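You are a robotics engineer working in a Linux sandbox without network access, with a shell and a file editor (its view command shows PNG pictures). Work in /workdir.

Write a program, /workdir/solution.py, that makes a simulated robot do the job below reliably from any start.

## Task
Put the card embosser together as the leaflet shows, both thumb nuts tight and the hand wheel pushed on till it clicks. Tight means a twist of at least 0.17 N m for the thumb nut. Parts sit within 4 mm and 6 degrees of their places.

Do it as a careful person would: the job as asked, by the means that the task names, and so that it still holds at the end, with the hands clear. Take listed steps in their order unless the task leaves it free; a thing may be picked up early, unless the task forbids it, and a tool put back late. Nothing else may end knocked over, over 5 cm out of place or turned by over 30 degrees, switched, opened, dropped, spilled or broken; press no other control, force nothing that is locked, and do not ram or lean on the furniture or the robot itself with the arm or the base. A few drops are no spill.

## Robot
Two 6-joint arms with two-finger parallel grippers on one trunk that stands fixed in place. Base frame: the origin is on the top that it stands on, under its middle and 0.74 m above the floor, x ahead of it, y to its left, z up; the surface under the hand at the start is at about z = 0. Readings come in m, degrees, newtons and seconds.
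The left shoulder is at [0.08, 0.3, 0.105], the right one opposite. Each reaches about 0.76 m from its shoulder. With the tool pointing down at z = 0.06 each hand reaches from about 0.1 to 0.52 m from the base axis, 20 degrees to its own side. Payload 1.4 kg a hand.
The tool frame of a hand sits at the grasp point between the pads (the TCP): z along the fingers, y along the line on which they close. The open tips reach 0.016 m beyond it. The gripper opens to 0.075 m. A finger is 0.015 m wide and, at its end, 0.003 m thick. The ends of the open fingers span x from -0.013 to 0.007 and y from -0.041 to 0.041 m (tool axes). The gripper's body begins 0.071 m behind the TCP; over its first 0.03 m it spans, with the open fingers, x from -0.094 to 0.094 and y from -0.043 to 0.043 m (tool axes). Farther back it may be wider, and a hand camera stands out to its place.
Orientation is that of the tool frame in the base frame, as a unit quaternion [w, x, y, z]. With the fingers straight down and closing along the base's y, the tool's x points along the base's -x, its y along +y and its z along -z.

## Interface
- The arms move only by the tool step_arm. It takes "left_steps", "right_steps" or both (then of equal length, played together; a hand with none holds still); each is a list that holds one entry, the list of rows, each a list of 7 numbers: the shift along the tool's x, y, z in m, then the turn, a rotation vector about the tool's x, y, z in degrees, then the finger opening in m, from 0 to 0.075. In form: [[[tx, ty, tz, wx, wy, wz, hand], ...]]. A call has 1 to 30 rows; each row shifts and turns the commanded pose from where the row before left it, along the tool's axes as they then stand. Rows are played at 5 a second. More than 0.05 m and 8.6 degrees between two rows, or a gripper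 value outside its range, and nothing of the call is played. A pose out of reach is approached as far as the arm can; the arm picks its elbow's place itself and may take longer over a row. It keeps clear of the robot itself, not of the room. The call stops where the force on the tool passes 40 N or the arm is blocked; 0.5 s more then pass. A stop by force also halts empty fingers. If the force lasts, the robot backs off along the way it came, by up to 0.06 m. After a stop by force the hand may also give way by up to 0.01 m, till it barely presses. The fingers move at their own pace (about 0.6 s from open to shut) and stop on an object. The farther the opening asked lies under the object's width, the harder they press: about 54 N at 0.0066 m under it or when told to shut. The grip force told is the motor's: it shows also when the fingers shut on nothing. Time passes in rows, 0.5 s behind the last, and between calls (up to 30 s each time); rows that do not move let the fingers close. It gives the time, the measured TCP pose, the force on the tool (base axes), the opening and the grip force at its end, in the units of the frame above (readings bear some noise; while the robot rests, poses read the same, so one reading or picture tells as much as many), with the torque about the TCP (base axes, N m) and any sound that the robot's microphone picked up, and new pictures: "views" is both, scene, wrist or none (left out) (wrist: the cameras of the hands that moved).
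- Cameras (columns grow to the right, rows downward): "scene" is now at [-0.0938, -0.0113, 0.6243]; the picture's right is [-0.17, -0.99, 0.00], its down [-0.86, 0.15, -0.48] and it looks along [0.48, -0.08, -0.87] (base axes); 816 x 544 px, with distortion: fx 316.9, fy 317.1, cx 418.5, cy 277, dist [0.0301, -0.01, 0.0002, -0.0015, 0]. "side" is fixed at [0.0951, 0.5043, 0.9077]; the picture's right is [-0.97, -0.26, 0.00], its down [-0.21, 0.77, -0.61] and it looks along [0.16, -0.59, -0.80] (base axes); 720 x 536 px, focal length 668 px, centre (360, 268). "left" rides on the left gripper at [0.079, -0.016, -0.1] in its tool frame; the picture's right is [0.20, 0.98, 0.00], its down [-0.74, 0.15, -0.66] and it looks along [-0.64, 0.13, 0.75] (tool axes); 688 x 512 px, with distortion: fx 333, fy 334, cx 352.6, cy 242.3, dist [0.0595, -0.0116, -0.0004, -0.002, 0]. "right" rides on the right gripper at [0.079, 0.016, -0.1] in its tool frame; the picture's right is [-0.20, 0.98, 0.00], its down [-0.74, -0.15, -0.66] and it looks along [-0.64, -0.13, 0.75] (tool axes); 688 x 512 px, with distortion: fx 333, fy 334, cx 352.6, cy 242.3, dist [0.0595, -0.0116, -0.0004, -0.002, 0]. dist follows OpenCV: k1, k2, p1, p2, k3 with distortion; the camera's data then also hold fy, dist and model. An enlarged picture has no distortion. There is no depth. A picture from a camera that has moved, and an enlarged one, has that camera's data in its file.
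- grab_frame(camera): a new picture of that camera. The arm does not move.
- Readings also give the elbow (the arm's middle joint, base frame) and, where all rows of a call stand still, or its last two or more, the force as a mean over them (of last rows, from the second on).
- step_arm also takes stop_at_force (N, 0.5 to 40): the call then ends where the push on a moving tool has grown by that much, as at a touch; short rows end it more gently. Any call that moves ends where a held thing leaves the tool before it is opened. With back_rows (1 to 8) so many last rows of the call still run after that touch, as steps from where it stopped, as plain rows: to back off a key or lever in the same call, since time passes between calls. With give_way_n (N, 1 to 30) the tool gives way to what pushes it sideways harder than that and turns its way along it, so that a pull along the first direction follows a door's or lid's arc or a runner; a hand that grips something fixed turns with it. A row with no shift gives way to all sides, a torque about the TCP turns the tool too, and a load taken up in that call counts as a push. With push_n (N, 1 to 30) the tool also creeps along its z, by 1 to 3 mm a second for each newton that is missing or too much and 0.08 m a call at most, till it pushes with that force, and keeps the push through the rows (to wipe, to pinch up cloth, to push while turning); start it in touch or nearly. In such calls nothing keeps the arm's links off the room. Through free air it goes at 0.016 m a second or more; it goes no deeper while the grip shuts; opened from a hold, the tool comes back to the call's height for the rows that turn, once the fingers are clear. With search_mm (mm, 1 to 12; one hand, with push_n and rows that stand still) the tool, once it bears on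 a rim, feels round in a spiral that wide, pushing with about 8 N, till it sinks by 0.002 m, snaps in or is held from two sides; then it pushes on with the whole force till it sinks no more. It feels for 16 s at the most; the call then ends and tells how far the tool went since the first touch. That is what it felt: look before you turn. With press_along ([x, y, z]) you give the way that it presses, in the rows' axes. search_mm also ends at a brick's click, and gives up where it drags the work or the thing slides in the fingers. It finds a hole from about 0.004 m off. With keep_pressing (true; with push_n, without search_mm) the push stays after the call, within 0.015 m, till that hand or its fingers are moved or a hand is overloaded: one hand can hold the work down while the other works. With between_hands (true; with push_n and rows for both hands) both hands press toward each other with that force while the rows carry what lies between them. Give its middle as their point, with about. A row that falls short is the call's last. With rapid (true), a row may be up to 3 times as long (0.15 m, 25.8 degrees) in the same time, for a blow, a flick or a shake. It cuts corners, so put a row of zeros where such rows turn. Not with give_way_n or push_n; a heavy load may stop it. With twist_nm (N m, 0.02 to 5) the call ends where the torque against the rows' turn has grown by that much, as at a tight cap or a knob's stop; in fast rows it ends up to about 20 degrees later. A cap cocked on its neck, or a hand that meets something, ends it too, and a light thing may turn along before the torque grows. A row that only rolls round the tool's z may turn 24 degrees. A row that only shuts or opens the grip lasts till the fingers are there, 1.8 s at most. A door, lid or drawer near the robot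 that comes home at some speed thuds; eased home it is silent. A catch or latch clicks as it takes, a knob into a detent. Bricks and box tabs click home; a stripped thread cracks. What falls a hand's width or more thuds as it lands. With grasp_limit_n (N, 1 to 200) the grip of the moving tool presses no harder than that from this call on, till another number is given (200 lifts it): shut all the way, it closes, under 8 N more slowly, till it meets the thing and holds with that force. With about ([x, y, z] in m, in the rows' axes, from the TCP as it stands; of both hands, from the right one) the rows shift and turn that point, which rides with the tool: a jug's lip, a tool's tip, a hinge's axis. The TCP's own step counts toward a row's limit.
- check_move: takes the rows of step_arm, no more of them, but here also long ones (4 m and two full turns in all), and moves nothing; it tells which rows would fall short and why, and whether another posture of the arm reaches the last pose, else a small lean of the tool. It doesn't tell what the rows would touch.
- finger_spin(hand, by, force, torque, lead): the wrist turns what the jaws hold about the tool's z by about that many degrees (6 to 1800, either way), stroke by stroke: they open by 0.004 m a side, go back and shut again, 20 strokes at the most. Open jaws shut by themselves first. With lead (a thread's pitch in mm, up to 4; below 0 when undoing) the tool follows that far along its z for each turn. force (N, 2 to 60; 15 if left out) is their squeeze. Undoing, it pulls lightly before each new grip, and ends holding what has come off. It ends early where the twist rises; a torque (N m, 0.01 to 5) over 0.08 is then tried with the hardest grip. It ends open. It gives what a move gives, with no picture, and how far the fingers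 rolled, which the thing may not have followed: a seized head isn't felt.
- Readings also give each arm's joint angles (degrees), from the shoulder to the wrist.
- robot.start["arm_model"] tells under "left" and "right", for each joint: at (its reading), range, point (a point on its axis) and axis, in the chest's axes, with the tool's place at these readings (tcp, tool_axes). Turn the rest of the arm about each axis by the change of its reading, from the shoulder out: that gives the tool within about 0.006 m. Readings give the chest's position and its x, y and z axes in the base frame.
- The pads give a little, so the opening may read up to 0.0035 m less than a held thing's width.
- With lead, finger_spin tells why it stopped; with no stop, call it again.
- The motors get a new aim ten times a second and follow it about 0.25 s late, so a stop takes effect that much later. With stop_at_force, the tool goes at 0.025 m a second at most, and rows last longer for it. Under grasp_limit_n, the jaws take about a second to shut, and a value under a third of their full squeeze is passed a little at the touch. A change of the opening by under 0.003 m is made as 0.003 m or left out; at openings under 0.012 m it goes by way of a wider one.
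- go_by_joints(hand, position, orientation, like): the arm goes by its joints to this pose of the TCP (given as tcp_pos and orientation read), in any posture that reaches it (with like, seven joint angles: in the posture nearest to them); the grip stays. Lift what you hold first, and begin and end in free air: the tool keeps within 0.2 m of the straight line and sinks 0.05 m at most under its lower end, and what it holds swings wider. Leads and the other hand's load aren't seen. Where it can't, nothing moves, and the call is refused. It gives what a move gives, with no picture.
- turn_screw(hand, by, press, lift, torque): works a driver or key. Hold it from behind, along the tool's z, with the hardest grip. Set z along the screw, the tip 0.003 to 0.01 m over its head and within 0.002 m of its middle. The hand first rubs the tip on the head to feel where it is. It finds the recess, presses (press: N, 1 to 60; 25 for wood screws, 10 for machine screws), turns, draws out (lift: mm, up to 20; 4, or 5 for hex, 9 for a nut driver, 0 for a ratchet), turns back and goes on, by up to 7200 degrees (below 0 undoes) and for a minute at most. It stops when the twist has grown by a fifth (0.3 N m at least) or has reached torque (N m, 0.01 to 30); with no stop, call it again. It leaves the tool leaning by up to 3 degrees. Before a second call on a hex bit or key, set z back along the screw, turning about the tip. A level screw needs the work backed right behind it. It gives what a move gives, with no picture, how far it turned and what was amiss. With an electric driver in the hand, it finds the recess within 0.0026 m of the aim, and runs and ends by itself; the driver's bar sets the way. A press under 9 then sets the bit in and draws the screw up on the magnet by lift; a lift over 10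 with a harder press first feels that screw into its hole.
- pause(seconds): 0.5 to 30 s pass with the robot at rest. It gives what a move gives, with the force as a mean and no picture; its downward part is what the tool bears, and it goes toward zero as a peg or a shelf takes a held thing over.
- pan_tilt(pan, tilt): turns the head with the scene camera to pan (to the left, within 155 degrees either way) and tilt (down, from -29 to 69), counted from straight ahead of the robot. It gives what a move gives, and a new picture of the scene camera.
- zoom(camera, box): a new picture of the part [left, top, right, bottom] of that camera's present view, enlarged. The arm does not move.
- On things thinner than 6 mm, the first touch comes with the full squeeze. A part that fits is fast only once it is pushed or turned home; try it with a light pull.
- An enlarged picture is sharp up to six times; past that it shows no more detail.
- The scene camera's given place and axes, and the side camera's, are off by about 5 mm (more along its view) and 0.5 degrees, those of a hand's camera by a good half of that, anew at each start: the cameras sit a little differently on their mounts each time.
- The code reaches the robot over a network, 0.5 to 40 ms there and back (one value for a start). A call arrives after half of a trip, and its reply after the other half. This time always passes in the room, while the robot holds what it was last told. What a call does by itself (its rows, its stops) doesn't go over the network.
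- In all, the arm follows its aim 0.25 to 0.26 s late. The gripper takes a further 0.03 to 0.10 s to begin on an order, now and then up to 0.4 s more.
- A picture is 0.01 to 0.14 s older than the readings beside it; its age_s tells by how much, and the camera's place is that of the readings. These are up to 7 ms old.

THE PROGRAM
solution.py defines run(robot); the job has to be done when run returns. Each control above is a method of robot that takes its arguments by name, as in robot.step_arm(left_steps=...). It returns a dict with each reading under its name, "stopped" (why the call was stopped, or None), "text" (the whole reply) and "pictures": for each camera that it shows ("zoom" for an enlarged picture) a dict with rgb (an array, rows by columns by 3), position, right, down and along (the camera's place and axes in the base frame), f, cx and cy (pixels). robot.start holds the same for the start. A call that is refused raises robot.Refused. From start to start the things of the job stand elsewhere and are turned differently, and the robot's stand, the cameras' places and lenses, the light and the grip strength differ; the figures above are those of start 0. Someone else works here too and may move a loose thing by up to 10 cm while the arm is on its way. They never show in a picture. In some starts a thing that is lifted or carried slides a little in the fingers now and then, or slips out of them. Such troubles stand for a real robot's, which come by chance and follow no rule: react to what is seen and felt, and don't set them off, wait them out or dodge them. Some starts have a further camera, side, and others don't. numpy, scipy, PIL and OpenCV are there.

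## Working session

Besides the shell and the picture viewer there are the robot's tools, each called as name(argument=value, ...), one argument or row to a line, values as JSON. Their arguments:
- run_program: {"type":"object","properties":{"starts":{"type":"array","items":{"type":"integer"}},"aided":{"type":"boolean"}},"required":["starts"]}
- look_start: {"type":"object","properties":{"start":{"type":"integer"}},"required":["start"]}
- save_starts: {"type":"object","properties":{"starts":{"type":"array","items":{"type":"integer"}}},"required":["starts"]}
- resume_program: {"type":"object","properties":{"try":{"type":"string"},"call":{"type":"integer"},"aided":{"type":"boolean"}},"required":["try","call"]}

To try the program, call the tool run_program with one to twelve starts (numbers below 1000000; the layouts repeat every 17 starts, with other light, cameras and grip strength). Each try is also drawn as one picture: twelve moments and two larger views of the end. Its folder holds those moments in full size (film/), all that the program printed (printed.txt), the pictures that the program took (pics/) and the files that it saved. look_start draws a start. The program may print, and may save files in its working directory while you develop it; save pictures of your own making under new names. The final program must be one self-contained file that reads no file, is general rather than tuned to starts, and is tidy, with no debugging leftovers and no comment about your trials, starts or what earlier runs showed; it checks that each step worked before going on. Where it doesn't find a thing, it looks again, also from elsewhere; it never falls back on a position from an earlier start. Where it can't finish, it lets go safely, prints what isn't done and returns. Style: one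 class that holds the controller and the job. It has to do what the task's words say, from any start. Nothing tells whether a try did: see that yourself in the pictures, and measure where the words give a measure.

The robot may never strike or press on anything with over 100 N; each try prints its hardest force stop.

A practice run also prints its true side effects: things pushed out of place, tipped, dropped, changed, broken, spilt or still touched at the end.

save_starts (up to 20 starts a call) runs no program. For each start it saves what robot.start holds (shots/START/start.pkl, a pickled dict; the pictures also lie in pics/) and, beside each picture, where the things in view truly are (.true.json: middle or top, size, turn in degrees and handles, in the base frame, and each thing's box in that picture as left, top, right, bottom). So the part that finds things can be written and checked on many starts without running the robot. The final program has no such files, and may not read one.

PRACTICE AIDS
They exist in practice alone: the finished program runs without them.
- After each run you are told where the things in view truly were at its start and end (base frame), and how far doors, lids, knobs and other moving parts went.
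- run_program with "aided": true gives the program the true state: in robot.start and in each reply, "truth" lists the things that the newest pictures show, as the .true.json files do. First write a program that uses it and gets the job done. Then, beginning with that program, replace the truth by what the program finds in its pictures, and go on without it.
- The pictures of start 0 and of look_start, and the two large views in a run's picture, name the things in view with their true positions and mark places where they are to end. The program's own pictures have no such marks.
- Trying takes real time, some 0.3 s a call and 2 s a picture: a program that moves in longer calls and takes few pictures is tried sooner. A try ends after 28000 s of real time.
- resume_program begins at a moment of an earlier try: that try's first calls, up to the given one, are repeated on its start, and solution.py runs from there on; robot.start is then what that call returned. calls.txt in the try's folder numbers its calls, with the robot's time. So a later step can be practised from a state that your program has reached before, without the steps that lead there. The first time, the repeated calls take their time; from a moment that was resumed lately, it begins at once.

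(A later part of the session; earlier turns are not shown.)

```bash
cd /workdir && sed -n 421,900p src/c_job.py
```

```text
    def ease_lying(self, part, at, grip):
        return self.best_twin(part, lambda twin: self.ease(
            [shift(0, 0, up) @ at @ twin @ grip for up in (0, 14, 30)], KINDS[part.kind].spread[0], part))

    def ease_seated(self, part, grip):
        kind = KINDS[part.kind]

        def ease_with(twin):
            tools = [self.seated(part, back, twin) @ grip for back in (kind.entry + 12, kind.short, kind.entry / 2)]
            ease = self.ease(tools, kind.spread[1], part)
            if part.kind != 'hand wheel' or ease < -20:
                return ease
            goal, seat = readings_for(self.arm, tools[1]), self.seated(part)
            return min(ease, slack(self.arm, goal + bend(self.arm, goal, seat[:3, 3], -seat[:3, 1] * PUSH)) + 2)

        return self.best_twin(part, ease_with)

    def choose_grip(self, part, at, ease_there, spare=()):
        """The grip that suits both the part lying at a pose and the place where it goes."""
        best = Record(score=-99.0, ease=-99.0)
        for grip in [*KINDS[part.kind].grips, *spare]:
            if best.score >= 4 - grip.cost:
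                break
            here, twin = self.ease_lying(part, at, grip.tool)
            if here - grip.cost > best.score:
                there, twin_there = ease_there(grip.tool)
                if min(here, there) - grip.cost > best.score:
                    best = Record(score=min(here, there) - grip.cost, ease=min(here, there), tool=grip.tool,
                                  twin=twin, twin_there=twin_there)
        return best

    # ------------------------------------------------------------ taking a part

    def see_lying(self, part, margin, reach):
        pic = self.look(self.around(part, margin))
        found = self.measure(pic, part, part.pose, belief((8, 8, 3), (1, 1, 8)), reach)
        if found:
            part.pose = found.pose
        return found

    def see_grip(self, pic):
        """Finds how the held part lies in the fingers now."""
        part, tool = self.held, self.tool()
        firmness = belief((5, 1.5, 5), (3, 10, 3), tool)
        if part.gauged is not None:
            firmness = belief((3, 3, 0.02), 0.2, pic.eye)
        for swing in (0, 12, -12, 25, -25):
            at = tool @ turn(Y, swing, np.array([0, 0, 0.008])) @ part.grip
            found = self.measure(pic, part, at, firmness, 10, pic.eye[:3, 2])
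            if found and found.match > 0.7:
                part.grip = inverse(tool) @ found.pose
                return found
        return None

    def holding(self):
        width = KINDS[self.held.kind].width
        return width - 0.005 < self.reply[self.arm.hand + '_opening'] < width + 0.003

    def take(self, part, plan):
        """Picks the part up by the planned grip. False if it doesn't lie where it was seen."""
        kind = KINDS[part.kind]
        part.pose = planned = part.pose @ plan.twin
        self.arm.opening = kind.spread[0]
        self.hover(part.pose @ plan.tool, 50)
        if not self.see_lying(part, 25, 15):
            part.pose = None
            return False
        change = difference(part.pose, planned)
        if norm(change[:3]) > 0.012 or norm(change[3:]) > 6 * DEG:
            return False
        self.glide(shift(0, 0, 30) @ part.pose @ plan.tool)
        self.glide(shift(0, 0, 3) @ part.pose @ plan.tool)
        for attempt in range(4):
            if not self.see_lying(part, 15, 8):
                part.pose = None
                self.rise(50)
                return False
            miss = difference(part.pose @ plan.tool, self.tool())
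            print('  grasp miss',miss[:3]/MM,miss[3:]/DEG)#DEV
            if norm(miss[:3]) < (1.5 + 0.5 * attempt) * MM and norm(miss[3:]) < (2 + 0.5 * attempt) * DEG:
                break
            self.settle(readings_for(self.arm, part.pose @ plan.tool))
        else:
            self.rise(50)
            return False
        self.set_fingers(kind.width - 0.008)
        self.held, part.lay, part.grip = part, part.pose, inverse(self.tool()) @ part.pose
        self.arm.empty_sag = self.arm.sag.copy()
        print('  gripped',self.reply['right_opening'],self.reply['right_gripper_force'])#DEV
        if not self.holding():
            self.let_go(kind.spread[0], 50)
            return False
        self.rise(30)
        return True

    def let_go(self, opening, rise):
        part = self.held
        part.pose, part.gauged, self.held = self.tool() @ part.grip, None, None
        self.arm.goal = self.readings()
        self.play([self.arm.goal])
        self.set_fingers(opening)
        self.arm.sag = self.arm.empty_sag
        self.rise(rise)

    # ------------------------------------------------------------ putting a part in

    def sunk(self, readings, millimetres):
        """The readings after the shoulder alone has lowered the tool: at the frame's
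        height that is straight down, and friction holds the other joints still."""
        return readings - np.eye(6)[1] * millimetres * MM / chain(self.arm, readings)[1][2, 1]

    def see_both(self, part):
        """Measures the held part and the frame in one picture."""
        pic = self.look(self.around(part, 35) if part.kind.endswith('block') else None)
        if part.kind == 'thumb nut':
            self.see_frame(pic)
            pic = self.look(self.around(part, 20))
        if not self.see_grip(pic):
            raise RuntimeError(f"the {part.kind} isn't to be seen in the fingers")
        if part.kind != 'thumb nut':
            self.see_frame(pic)
        return pic

    def astray(self, part, at, back):
        """How far, along the frame's axes, the part's leading points are off their way in."""
        probes = part.coarse.probes
        lead = probes @ part.twin[:3, :3].T @ KINDS[part.kind].way
        front = probes[lead < lead.min() + MM]
        off = (apply(at, front) - apply(self.seated(part, back), front)) @ self.frame.pose[:3, :3]
        return off[np.abs(off).argmax(0), range(3)]

    def advanced(self, part, readings, millimetres):
        """The readings after the held part has gone so far along its way in."""
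        if part.kind != 'hand wheel':
            return self.sunk(readings, millimetres)
        step = pose(place=-self.frame.pose[:3, 1] * millimetres * MM)
        return readings_for(self.arm, step @ tool_at(self.arm, readings))

    def line_up(self, part, gap=5.0):
        """Brings the held part to rest gap mm before its way in."""
        kind = KINDS[part.kind]
        for attempt in range(10):
            touch = readings_for(self.arm, self.seated(part, kind.entry) @ inverse(part.grip))
            goal = self.advanced(part, touch, -gap)
            if attempt == 0:
                self.follow(between(self.arm, self.arm.goal, goal, 0.008))
            self.settle(goal)
            self.see_both(part)
            height = self.before_seat(part) - kind.entry
            off = self.astray(part, tool_at(self.arm, self.advanced(part, self.readings(), height)) @ part.grip, kind.entry)
            print('  line up',self.robot.n,'height %.1f'%height,'off',off/MM,'joints',(self.readings()-goal)/DEG,'grip',fmt(part.grip))#DEV
            if (np.abs(off) < kind.play * (1 + attempt / 10)).all():
                break
        return height

    def before_seat(self, part):
        """How many mm the held part still has to go."""
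        off = (self.tool() @ part.grip - self.seated(part))[:3, 3]
        return off @ self.frame.pose[:3, :3] @ KINDS[part.kind].way / MM

    def work_to(self, target, shake=1.0):
        """Takes the tool straight to a pose, shaking the joints so that the part finds its way."""
        start = tool_at(self.arm, self.arm.goal)
        step = difference(target, start)
        count = 2 * int(norm(step[:3]) / 0.008) + 4
        shares = np.minimum(np.arange(1, count + 5) / count, 1)
        path = np.repeat([readings_for(self.arm, moved(start, step * share)) for share in shares], 2, axis=0)
        swings = np.repeat(np.r_[[shake] * count, 0.9, 0.7, 0.5, 0] * (-1) ** np.arange(count + 4), 2)
        self.play(path, np.outer(swings, SHAKE) * friction(path))

    def work_in(self, part, back, shake=1.0):
        self.work_to(self.seated(part, back) @ inverse(part.grip), shake)

    def sink(self, millimetres, far_enough=lambda: False):
        """Lowers the tool by the shoulder alone, ever more firmly, until it is far enough down."""
        goal = self.sunk(self.arm.goal, millimetres)
        for lead in (0.1, 0.7, 1.3):
            self.play([goal] * 3, np.eye(6)[1] * (friction(goal) + lead * DEG))
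            if far_enough():
                return

    def press(self, wheel, back, force):
        """Presses the held wheel along the stub, back mm before its seat. Each joint is led by
        what the force bends it, so the soft wrist keeps the wheel square."""
        at = self.seated(wheel, back)
        goal = readings_for(self.arm, at @ inverse(wheel.grip))
        self.shake(goal, bend(self.arm, goal, at[:3, 3], -at[:3, 1] * force))

    def gauge(self, nut):
        """Sets the held nut's flat on the tip of the stud, to learn how far off the camera it is."""
        entry = KINDS[nut.kind].entry
        for _ in range(3):
            self.glide(self.seated(nut, entry + 6) @ inverse(nut.grip) @ shift(0, 7, 0))
            self.settle()
            self.sink(11)
            eye = self.see_both(nut).eye[:3, 3]
            at = self.tool() @ nut.grip
            sight, rise = apply(at, nut.model.middle) - eye, entry - self.before_seat(nut)
            at = pose(place=sight / sight[2] * rise * MM) @ at
            aside = norm((inverse(self.seated(nut)) @ at)[:2, 3]) / MM
            print('  gauge %.1f aside %.1f'%(-rise,aside))#DEV
            if 4.5 < aside < 9.5 and abs(rise) < 3:
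                nut.gauged = nut.grip = inverse(self.tool()) @ at
            self.rise(12)
            if nut.gauged is not None:
                return

    def enter(self, part):
        """Lines the held part up and starts it on its way in. False if it stays out."""
        kind = KINDS[part.kind]
        if part.kind == 'thumb nut':
            part.gauged = None
            self.gauge(part)
        if part.kind == 'hand wheel':
            self.line_up(part, 3)
            self.press(part, kind.entry - 2, 1.2)
        else:
            self.sink(self.line_up(part, 5) + 7, lambda: self.before_seat(part) < kind.entry - 4)
            for shake in (1.2, 1.7):
                if self.before_seat(part) > kind.entry - 4:
                    self.work_in(part, kind.entry - 10, shake)
                    print('  shaken',shake,'in %.1f'%(kind.entry-self.before_seat(part)))#DEV
        self.see_both(part)
        print('  seen in %.1f'%(kind.entry-self.before_seat(part)))#DEV
        return self.before_seat(part) < kind.entry - 3.3

    def push_home(self, wheel):
        """Pushes the wheel on, ever harder, until it clicks."""
        self.clicked = False
        for force in (3, 3, 12, 17, 21, 25, PUSH):
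            self.press(wheel, max(self.before_seat(wheel) - 2, 1), force)
            print('  push',force,'%.1f'%self.before_seat(wheel),self.reply['right_contact_force'])#DEV
            if self.clicked or self.arm.adrift:
                break
            self.see_frame(self.look())
        self.press(wheel, self.before_seat(wheel), 0)

    def insert(self, part):
        """Takes the held part to its seat and lets go of it there."""
        kind = KINDS[part.kind]
        self.hover(self.seated(part, kind.entry + kind.hover) @ inverse(part.grip))
        self.settle()
        self.see_both(part)
        if part.kind == 'thumb nut':
            self.see_stud(part)
        for _ in range(5):
            if self.enter(part):
                break
            self.glide(self.seated(part, kind.entry + 8) @ inverse(part.grip))
            self.moor()
        else:
            raise RuntimeError(f"the {part.kind} won't go in")
        if part.kind == 'hand wheel':
            self.push_home(part)
            self.let_go(kind.spread[1], 70)
            return
        self.work_in(part, kind.short or -4)
        print('  down %.1f'%self.before_seat(part),self.reply['right_contact_force'])#DEV
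        self.let_go(kind.spread[1], kind.entry + 25)

    def sits(self, part):
        """Whether the part is seen at its seat."""
        part.pose = self.seated(part, 6 if part.kind == 'thumb nut' else 0)
        for attempt in range(2):
            if attempt:
                self.view_frame()
            pic = self.look(self.around(part, 50))
            self.see_frame(pic)
            part.pose = self.seated(part, 6 if part.kind == 'thumb nut' else 0)
            found = self.measure(pic, part, part.pose, belief(3, 3), 5)
            print('  placed',self.robot.n,found and ('%.2f %.2f'%(found.match,found.share),fmt(inverse(self.seated(part))@found.pose)))#DEV
            if found:
                off = difference(found.pose, part.pose)
                if norm(off[:3]) < 0.003 and norm(off[3:]) < 4 * DEG:
                    return True
        part.pose = found and found.pose
        return False

    def stroke_for(self, nut):
        """The tool's poses, from the seated nut, through the widest clockwise stroke."""
        x, y, _ = apply(inverse(self.frame.pose), self.arm.points[0]) - nut.seat[:3, 3]
        outward = np.arctan2(-y, -x) / DEG
        for half in (60, 45, 30, 20):
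            for tilt in (10, 15, 20, 25):
                tools = [self.frame.pose @ nut.seat @ grasp(outward + yaw, tilt, (0, 0, 9.5), 3.5)
                         for yaw in np.arange(half, -half - 1, -5)]
                if self.ease([shift(0, 0, 7) @ tool for tool in tools[::2]], KINDS[nut.kind].spread[1], nut) > 1:
                    print('  stroke',half,tilt)#DEV
                    return [inverse(self.frame.pose @ nut.seat) @ tool for tool in tools]
        raise RuntimeError("the thumb nut can't be turned")

    def height_of(self, nut, guess):
        """Measures how many mm the nut stands above its seat. None if it isn't on its stud."""
        pic = self.look(self.around(nut, 45))
        self.see_frame(pic)
        found = self.measure(pic, nut, self.seated(nut, guess), belief((0.3, 0.3, 3), 0.5), 3)
        return found and (inverse(self.seated(nut)) @ found.pose)[2, 3] / MM

    def tighten(self, nut, height):
        """Turns the nut down its stud, stroke by stroke, until it twice withstands the torque."""
        spread, stroke, firm = KINDS[nut.kind].spread[1], self.stroke_for(nut), 0

        def path():
            return [readings_for(self.arm, self.seated(nut, height, np.eye(4)) @ tool) for tool in stroke]

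        self.arm.opening = spread
        self.hover(tool_at(self.arm, path()[0]), 25)
        self.see_frame(self.look())
        self.follow(between(self.arm, self.arm.goal, path()[0], 0.008))
        for count in range(70):
            self.settle(path()[0])
            if count % 4 == 0:
                seen = self.height_of(nut, height)
                print('  stroke',count,'height %.1f'%height,seen)#DEV
                height = height if seen is None else seen
            self.set_fingers(0.0, 32)
            start = self.tool()
            stopped = not self.follow(path()[1:], twist_nm=0.25)
            turned = -difference(self.tool(), start)[5] / DEG
            if stopped: print('  stopped after %.0f'%turned,self.reply['right_moment'])#DEV
            firm = (firm + 1 if turned < 25 else 1) if stopped else 0
            height = max(height - turned / 360, 0)
            self.set_fingers(spread)
            self.moor()
            if firm == 2:
                break
            self.follow(path()[:round(turned / 5)][::-2] + path()[:1])
        seen = self.height_of(nut, 0)
        print('  final',seen)#DEV
        self.rise(30)
        if firm < 2:
            raise RuntimeError("the thumb nut doesn't get tight")

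    def free_spots(self, part):
        """Poses in which the part could stand on the bare table before the frame."""
        for x, y in ((-145, -35), (-135, -55), (-160, -10), (-145, 20)):
            spot = self.site @ shift(x, y, KINDS[part.kind].rest[0] - 4)
            if least_gap([(part.coarse, spot)], self.standing(part)) > 0.015:
                yield spot

    def staging_for(self, part):
        """The best way to move the part to where it can be gripped as its seat needs."""
        best = Record(score=-99.0, ease=-99.0)
        for spot in self.free_spots(part):
            onward = self.choose_grip(part, spot, lambda grip: self.ease_seated(part, grip))
            if onward.score > best.score:
                plan = self.choose_grip(part, part.pose, lambda grip: self.ease_lying(part, spot, grip),
                                        KINDS[part.kind].spare)
                if min(plan.score, onward.score) > best.score:
                    best = Record(score=min(plan.score, onward.score), ease=min(plan.ease, onward.ease), plan=plan,
                                  spot=spot @ plan.twin_there)
            if best.ease > 1.5:
                break
        return best

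    def put_down(self, part, spot):
        """Stands the held part on a spot."""
        self.hover(spot @ inverse(part.grip), 25)
        self.see_grip(self.look(self.around(part, 25)))
        self.glide(shift(0, 0, 6) @ spot @ inverse(part.grip))
        self.settle()
        self.sink(8)
        self.let_go(KINDS[part.kind].spread[0], 40)

    def plan_for(self, part):
        """The best grip for a part, for which a like part that lies better may stand in."""
        options = [(self.choose_grip(other, other.pose, lambda grip: self.ease_seated(part, grip)), other)
                   for other in self.parts if other.kind == part.kind and other.fitted is None and other.pose is not None]
        plan, other = max(options, key=lambda option: option[0].score)
        part.pose, other.pose = other.pose, part.pose
        return plan

    def fit_part(self, part):
        """One go at fitting a part, from wherever it lies."""
        if part.pose is None:
            self.survey([part])
        if part.pose is None:
            raise RuntimeError(f"the {part.kind} isn't to be found")
        plan = self.plan_for(part)
        print('  plan',part.kind,'ease %.1f'%plan.ease,fmt(plan.tool@turn(Y,180)),fmt(part.pose))#DEV
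        part.twin = plan.twin_there
        staging = self.staging_for(part) if plan.ease < 0 else None
        if staging: print('  stage','%.1f'%staging.ease,staging.ease>-99 and (fmt(staging.plan.tool@turn(Y,180)),fmt(staging.spot)))#DEV
        if staging and staging.ease > plan.ease + 1:
            if self.take(part, staging.plan):
                self.put_down(part, staging.spot)
        elif plan.ease < -3:
            raise RuntimeError(f'the {part.kind} is out of reach')
        elif self.take(part, plan):
            self.insert(part)
            if self.sits(part):
                if part.kind == 'thumb nut':
                    self.tighten(part, 6)
                part.fitted, part.pose = inverse(self.frame.pose) @ self.seated(part), self.seated(part)
                if part.kind in LANDMARKS + ('thumb nut',):
                    self.take_landmark(part if part.kind in LANDMARKS else self.parts[7])

    def recover(self, part):
        """Frees the hand after trouble with a part: it goes back to where it lay."""
        if self.held and self.holding():
            self.rise(KINDS[part.kind].entry + 15 if part.kind != 'hand wheel' else 0)
            self.put_down(part, part.lay)
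        elif self.held:
            self.let_go(self.arm.opening, 40)
            part.pose = None

    def assemble(self):
        if self.frame.pose is None:#DEV
            self.find_frame()
            self.calibrate()
            self.survey(self.parts)
        for part in self.parts:
            for _ in range(8):
                if part.fitted is not None:
                    break
                self.mark(part.kind)#DEV
                try:
                    self.fit_part(part)
                except (LookupError, RuntimeError) as trouble:
                    if type(trouble) not in (LookupError,RuntimeError): raise#DEV
                    print('TROUBLE',trouble)
                    self.mark('trouble')#DEV
                    self.recover(part)
            if part.fitted is None:
                raise RuntimeError(f"the {part.kind} can't be fitted")

    def run(self):
        self.assemble()
        self.view_frame()


def run(robot):
    Assembly(robot).run()
```

```bash
cd /workdir && cat src/b_arm.py; cat src/z_dev.py; cat mk.sh res.sh lg.sh ed.py
```

```text
# ---------------------------------------------------------------- the arm

JOINTS = [0, 1, 3, 4, 5, 6]
STIFFNESS = np.array([80, 80, 80, 10, 10, 10])  # N m per radian
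SHAKE = np.array([1, 1, -1, 1, 1, 1])  # joints that swing like this hardly move the tool
TIP = 15.7  # from the TCP to the fingers' ends
OPEN = 0.075


def arm_of(start, hand):
    """The arm's chain and state. offset leads from joint readings to true angles, sag from
    a command to the readings at rest. goal holds the readings wanted, and aim the commanded
    pose, which is known only roughly while the arm is adrift."""
    model, chest = start['arm_model'][hand], np.array(start['chest position'])
    shot = start['pictures'][hand]
    w, x, y, z = start[hand + '_orientation']
    read = pose(Rotation.from_quat([x, y, z, w]).as_matrix(), start[hand + '_tcp_pos'])
    camera = Rotation.from_matrix(np.c_[shot['right'], shot['down'], shot['along']]).as_matrix()
    return Record(
        hand=hand, zero=np.array(model['at'])[JOINTS] * DEG, limits=np.array(model['range'])[JOINTS].T * DEG,
        points=np.array(model['point'])[JOINTS] + chest, axes=unit(np.array(model['axis'])[JOINTS]),
        home=pose(Rotation.from_matrix(np.transpose(model['tool_axes'])).as_matrix(), model['tcp'] + chest),
        mount=inverse(read) @ pose(camera, shot['position']),
        lens=Record(f=shot['f'], centre=np.array([shot['cx'], shot['cy']]), size=np.array(shot['rgb'].shape[1::-1])),
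        offset=np.zeros(6), sag=np.zeros(6), goal=np.array(start[hand + '_joint angles'])[JOINTS] * DEG,
        aim=read, adrift=True, opening=start[hand + '_opening'])


def chain(arm, angles):
    """The tool's pose and its Jacobian."""
    axes, place, lines_ = np.eye(3), np.zeros(3), []
    for axis, point, angle in zip(arm.axes, arm.points, angles - arm.zero):
        lines_.append((axes @ axis, axes @ point + place))
        axes = axes @ rotation(axis * angle)
        place = lines_[-1][1] - axes @ point
    tool = pose(axes, place) @ arm.home
    along, through = np.array(lines_).transpose(1, 0, 2)
    return tool, np.vstack([np.cross(along, tool[:3, 3] - through).T, along.T])


def tool_at(arm, readings):
    return chain(arm, readings + arm.offset)[0]


def elbow_and_motor(arm, readings):
    """The poses of the elbow and of the wrist's motor, which stands out along its z."""
    link = np.eye(4)
    for index, angle in enumerate((readings + arm.offset - arm.zero)[:4]):
        link = link @ turn(arm.axes[index], angle / DEG, arm.points[index])
        if index == 1:
            elbow = pose(place=apply(link, arm.points[2]))
    return elbow, link @ pose(np.c_[arm.axes[3], np.cross(arm.axes[3], arm.axes[4]), -arm.axes[4]], arm.points[4])


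def readings_for(arm, target):
    """The joint readings at which the tool truly has this pose, or None."""
    x, y = target[:2, 3] - arm.points[0][:2]
    angles = arm.zero.copy()
    angles[0] = np.arctan2(y, x)
    angles[5] = (angles[0] - np.arctan2(-target[0, 1], target[1, 1]) + np.pi) % (2 * np.pi) - np.pi
    for _ in range(25):
        tool, jacobian = chain(arm, angles)
        error = difference(target, tool)
        if np.abs(error).max() < 1e-5:
            return angles - arm.offset
        step = np.linalg.solve(jacobian.T @ jacobian + 1e-6 * np.eye(6), jacobian.T @ error)
        angles += step * min(1, 0.5 / np.abs(step).max())
    return None


def friction(readings):
    """The lag at which each joint starts to slide. The shoulder's grows as the arm reaches out."""
    shoulder = np.maximum(np.asarray(readings) * np.eye(6)[1], -15 * DEG)
    return np.array([0.5, 0.88, 1.2, 0.95, 1.0, 0.72]) * DEG + 0.015 * shoulder


def bend(arm, readings, point, force):
    """How far each joint's command has to lead it for the tool to press with a force at a point."""
    tool, jacobian = chain(arm, readings + arm.offset)
    return np.r_[force, np.cross(point - tool[:3, 3], force)] @ jacobian / STIFFNESS


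def slack(arm, readings):
    """Degrees between the joints and their limits, beyond what shaking them takes."""
    if readings is None:
        return -99.0
    return min((readings - arm.limits[0]).min(), (arm.limits[1] - readings).min()) / DEG - 2.5


def raised(arm, tool, height):
    """Readings for the tool at another height, leaning outward as far as the wrist needs."""
    tool = pose(tool[:3, :3], [*tool[:2, 3], height])
    hinge = unit(np.cross(tool[:3, 3] - arm.points[0], Z))
    for lean in range(0, 60, 3):
        readings = readings_for(arm, turn(hinge, lean, tool[:3, 3]) @ tool)
        if readings is not None:
            readings[5] = np.clip(readings[5], arm.limits[0, 5] + 2.6 * DEG, arm.limits[1, 5] - 2.6 * DEG)
        if slack(arm, readings) > 0:
            return readings
    return None


def between(arm, start, end, stride=0.025, swing=7.0):
    """Readings in even steps from start, which is left out, to end."""
    step = difference(tool_at(arm, end), tool_at(arm, start))
    count = max(norm(step[:3]) / stride, norm(step[3:]) / DEG / swing, np.abs(end - start).max() / DEG / swing)
    return list(np.linspace(start, end, int(count) + 2)[1:])


def grasp(yaw, tilt, anchor, depth):
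    """A tool pose from above whose fingers reach depth past the anchor."""
    return shift(anchor) @ turn(Z, yaw) @ turn(Y, 180 - tilt) @ shift(0, 0, depth - TIP)


# ---------------------------------------------------------------- the parts

def part_kind(width, spread, rest, entry, play, grips, twins, short=0.0, way=Z, hover=22, spare=()):
    """Sizes in mm. width lies between the fingers and spread is their opening before and after
    the grip. rest lists the heights at which the part lies. It first meets the frame entry from
    its seat, along way, may then be off by play (along the frame's axes), and is let go short of
    the seat. twins are the turns that leave it looking the same. The spare grips serve only to
    move it to a better place."""
    def ranked(options):
        return [Record(tool=grasp(*grip), cost=cost) for *grip, cost in sorted(options, key=lambda grip: grip[-1])]

    return Record(width=width * MM, spread=np.array(spread) * MM, rest=rest, entry=entry, way=way, short=short,
                  hover=hover, play=np.array(play) * MM, twins=twins, grips=ranked(grips), spare=ranked(spare))


def across(height, depth, places, yaws=(90,)):
    return [(yaw, tilt, (0, y, height), depth, abs(tilt - 10) / 12 + abs(y) / 10)
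            for yaw in yaws for tilt in range(-10, 31, 5) for y in places]


def upright(height, depth):
    return [(0, tilt, (0, 0, height), depth, abs(tilt - 10) / 12) for tilt in range(-25, 31, 5)]


def end_on(height, depth):
    return [(yaw, tilt, (0, y, height), depth, 3) for yaw in (90, -90) for tilt in (0, 10) for y in (8, -8)]


HALF_TURNS = [turn(Z, 0), turn(Z, 180)]
ROLLS = [turn(Y, angle) for angle in (0, 10, -10)]
KINDS = {
    'feed table': part_kind(44, (66, 56), [4], 8, (1, 1, 9), across(46.5, 9, (0, -10)), HALF_TURNS),
    'rubber roller': part_kind(32, (50, 42), [20], 62, (1.5, 1.5, 9), across(0, 8, (0, -8, -16, 8), (90, -90)), ROLLS),
    'bearing block': part_kind(19.4, (38, 30), [4], 50, (1, 0.3, 9), upright(15.5, 4.5), HALF_TURNS, 3,
                               spare=end_on(15.5, 4.5)),
    'fluted roller': part_kind(32, (50, 44), [20], 30, (1.5, 1.5, 9), across(0, 8, (0, -8)),
                               [roll @ half for roll in ROLLS for half in HALF_TURNS]),
    'pressure block': part_kind(19.4, (38, 30), [4], 18, (1, 0.3, 9), upright(14, 4), HALF_TURNS, 3,
                                spare=end_on(14, 4)),
    'bridge plate': part_kind(52, (72, 66), [13, 2], 19, (0.6, 0.6, 9), across(4, 6, (0, -10)), HALF_TURNS),
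    'thumb nut': part_kind(24, (42, 36), [4], 11.5, (0.5, 0.5, 9), upright(9.5, 4),
                           [turn(Z, angle) for angle in sorted(range(-180, 180, 15), key=abs)], 3),
    'hand wheel': part_kind(51, (70, 64), [30], 18, (1.2, 9, 1.6),
                            [(90, tilt, (0, y, 0), 8, abs(tilt + 10) / 8 + y / 5)
                             for tilt in range(-22, 3, 3) for y in (0, 3)]
                            + [(-90, tilt, (0, 0, 0), 8, 2) for tilt in range(0, 25, 8)],
                            [turn(Y, angle) for angle in (0, 10, -10, 20, -20, 30, -30, -40, -46, -52, -58)],
                            way=Y, hover=14),
}

# The leaflet's steps: each part and its seat in the frame.
STEPS = [
    ('feed table', (-54, 0, 12)),
    ('rubber roller', (0, 0, 44)),
    ('bearing block', (0, -60, 50)), ('bearing block', (0, 60, 50)),
    ('fluted roller', (0, 0, 76)),
    ('pressure block', (0, -60, 82)), ('pressure block', (0, 60, 82)),
    ('bridge plate', (0, 0, 100)),
    ('thumb nut', (-17, -60, 108)), ('thumb nut', (17, 60, 108)),
    ('hand wheel', (0, 81, 44)),
]
PUSH = 30  # newtons that the wheel may need
LANDMARKS = ('feed table', 'bridge plate')


def thing(kind, pieces, seat=(0, 0, 0)):
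    return Record(kind=kind, model=shape(pieces), coarse=shape(pieces, 3), seat=shift(seat), pose=None,
                  grip=None, fitted=None, lay=None, gauged=None, twin=np.eye(4))


def room_pieces():
    """What the hand keeps clear of, from the frame: table, leaflets and the wall at the right."""
    return [box(-600, 600, -700, 700, -60, 0), box(-600, 600, -700, -435, 0, 600),
            prism([(0, 158), (0, 500), (400, 500), (400, 460)], -500, 700, axis=1)]


# ================= development harness =================
import pickle,time,os,traceback
import builtins
LOG=[]
def print(*a):
    LOG.append(' '.join(map(str,a)))
    if LIVE:
        with open('log.txt','a') as f: f.write(LOG[-1]+'\n')
LIVE=False
np.set_printoptions(precision=2,suppress=True,linewidth=200)
def fmt(T): return '%s %s'%((T[:3,3]/MM).round(1),(rotation_vector(T)/DEG).round(1))
class Proxy:
    def __init__(s,r,n=0): s.r=r;s.start=r.start;s.n=n;s.Refused=r.Refused;s.t=0
    def __getattr__(s,k):
        def f(**kw):
            s.n+=1;r=getattr(s.r,k)(**kw);s.t=r.get('t',s.t)
            lines=[l for l in r['text'].split('\n') if not l.startswith(('hardest press','stops so far','left_','right_','t:','chest','head','right joints','left joints'))]
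            if k!='zoom' and (r.get('stopped') or [l for l in lines if l.strip()]): print('  !',s.n,k,r.get('stopped'),' | '.join(lines)[:400])
            if k=='zoom': s.shot=r['pictures']['zoom']
            if 'truth' in r: s.truth=r['truth']
            return r
        return f
class Dev(Assembly):
    def look(s,*a,**k):
        pic=super().look(*a,**k);pic.n=s.robot.n;pic.items=[];s.flush();s.pic=pic;pic.rgb=s.robot.shot['rgb'];pic.blk=s.carried(s.tool(),s.reply[s.arm.hand+'_opening'])[:1]
        pic.state=pickle.dumps(s.state(True));pic.shot=s.robot.shot
        return pic
    def flush(s):
        pic=getattr(s,'pic',None)
        if pic is None: return
        im=pic.rgb[:,:,::-1].copy()
        for sh,T,ok,blk in pic.items:
            k,_=visible(pic,sh,T,blk)
            for u,v in project(pic,apply(T,sh.points[k])): cv2.circle(im,(int(u*16),int(v*16)),7,(0,255,0) if ok else (0,0,255),-1,cv2.LINE_AA,4)
        cv2.imwrite('o%03d.jpg'%pic.n,im,[1,92]);s.pic=None
        pickle.dump((cv2.imencode('.png',pic.rgb)[1],{k:v for k,v in pic.shot.items() if k!='rgb'},pic.state),open('p%03d.pkl'%pic.n,'wb'))
    def measure(s,pic,item,at,*a,**k):
        f=super().measure(pic,item,at,*a,**k)
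        if not getattr(s,'quiet',0):
            pic.items.append((item.model,f.pose if f else at,bool(f),s.blockers(s.frame if item is s.built else item)))
            if VERBOSE or not f: print('   see',pic.n,item.kind,'NONE' if not f else 'match %.2f colour %.2f share %.2f  moved %s %s'%(f.match,f.colour,f.share,((apply(f.pose,item.model.middle)-apply(at,item.model.middle))/MM).round(1),(difference(f.pose,at)[3:]/DEG).round(1)))
        return f
    def search(s,pic,item,*a,**k):
        t=time.time();s.quiet=1;f=super().search(pic,item,*a,**k);s.quiet=0
        if f: pic.items.append((item.model,f.pose,True,s.blockers(item)))
        print('   search',pic.n,item.kind,'%.1fs'%(time.time()-t),f and 'match %.2f colour %.2f share %.2f %s'%(f.match,f.colour,f.share,fmt(f.pose)))
        return f
    def calibrate(s):
        m=s.arm.mount.copy();super().calibrate();print('offset',s.arm.offset/DEG,'mount',fmt(inverse(m)@s.arm.mount),'frame',fmt(s.frame.pose))
    def state(s,light=True):
        strip=lambda p:{k:v for k,v in vars(p).items() if k not in('model','coarse','seat')}
        d={k:v for k,v in vars(s).items() if k not in('robot','built','frame','parts','room','columns','bulges','hands','held','pic','reply')}
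        return dict(d=d,frame=strip(s.frame),parts=[strip(p) for p in s.parts],held=[i for i,p in enumerate(s.parts) if p is s.held],n=s.robot.n,reply={k:v for k,v in s.reply.items() if k not in('pictures','truth')})
    def mark(s,name):
        pickle.dump(s.state(),open('s%03d.pkl'%s.robot.n,'wb'));print('== call',s.robot.n,'t %.0f'%s.robot.t,'real %.0f'%(time.time()-T00),name)
    def restore(s,S):
        vars(s).update(S['d']);vars(s.frame).update(S['frame']);s.reply=S['reply']
        for p,d in zip(s.parts,S['parts']): vars(p).update({k:v for k,v in d.items() if k!='seat'})
        s.held=s.parts[S['held'][0]] if S['held'] else None
        s.built=thing('frame',frame_pieces()+[placed(q,o.fitted) for o in s.parts if o.kind in LANDMARKS and o.fitted is not None for q in part_pieces(o.kind)])
def revive(S,robot=None):
    start=pickle.load(open('/workdir/shots/1/start.pkl','rb'))
    job=Dev(Record(start=start,n=S['n'],t=0));job.restore(S)
    if robot: job.robot=Proxy(robot,S['n'])
    return job
VERBOSE=0;RESUME=None;T00=time.time()
def run(robot):
    global T00,LIVE;T00=time.time();LIVE=True
    job=revive(pickle.load(open(RESUME,'rb')),robot) if RESUME else Dev(Proxy(robot))
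    try: main(job)
    except Exception as e: print(traceback.format_exc()[-1500:]);builtins.print('EXC',repr(e))
    job.flush();job.mark('end');builtins.print(LOG[-1],'unfitted',[p.kind for p in job.parts if p.fitted is None][:2])
def main(job): job.run()
def peek(job,point,name,cam='scene',half=60):
    r=job.robot.r;job.robot.n+=2
    d=r.grab_frame(camera=cam)['pictures'][cam]
    loc=np.array([d['right'],d['down'],d['along']])@(point-d['position']);u,v=loc[:2]/loc[2]*d['f']+(d['cx'],d['cy'])
    z=r.zoom(camera=cam,box=[int(u-half),int(v-half*.7),int(u+half),int(v+half*.7)])['pictures']['zoom']
    cv2.imwrite(name+'.jpg',z['rgb'][:,:,::-1]);pickle.dump(z,open(name+'.pkl','wb'))
#!/bin/sh
# mk.sh [extra.py]: development build; mk.sh final: the program alone
cd /workdir/src
if [ "$1" = final ]; then cat a_lib.py b_arm.py c_job.py > ../solution.py; else cat a_lib.py b_arm.py c_job.py z_dev.py $1 > ../solution.py; fi
python3 -m py_compile ../solution.py
#!/bin/sh
# res.sh RUN CALL [extra.py]
cd /workdir/src
printf "RESUME='/workdir/runs/$1/s%03d.pkl'\n" $2 > /tmp/res.py
[ -n "$3" ] && cat $3 >> /tmp/res.py
../mk.sh /tmp/res.py
#!/bin/sh
# lg.sh RUN: compact log
grep -v "None hardest\|grasp miss\|search\|landmark\|  sunk\|  stroke [0-9]* h\|gripped\|^ *File\|~~\|\^\^\|^ \[\|^\[\[" /workdir/runs/$1/log.txt | sed 's/ joints .*//; s/the commanded pose.*//; s/  */ /g' | cut -c1-${2:-150}
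class Ed:
    def __init__(s,p): s.p='/workdir/src/'+p;s.s=open(s.p).read()
    def sub(s,a,b):
        assert a in s.s,a
        s.s=s.s.replace(a,b);s.save()
    def span(s,a,b,new):
        i=s.s.index(a);j=s.s.index(b,i) if b else len(s.s);s.s=s.s[:i]+new+s.s[j:];s.save()
    def save(s): open(s.p,'w').write(s.s)
A,B,C,Zd=Ed('a_lib.py'),Ed('b_arm.py'),Ed('c_job.py'),Ed('z_dev.py')
```

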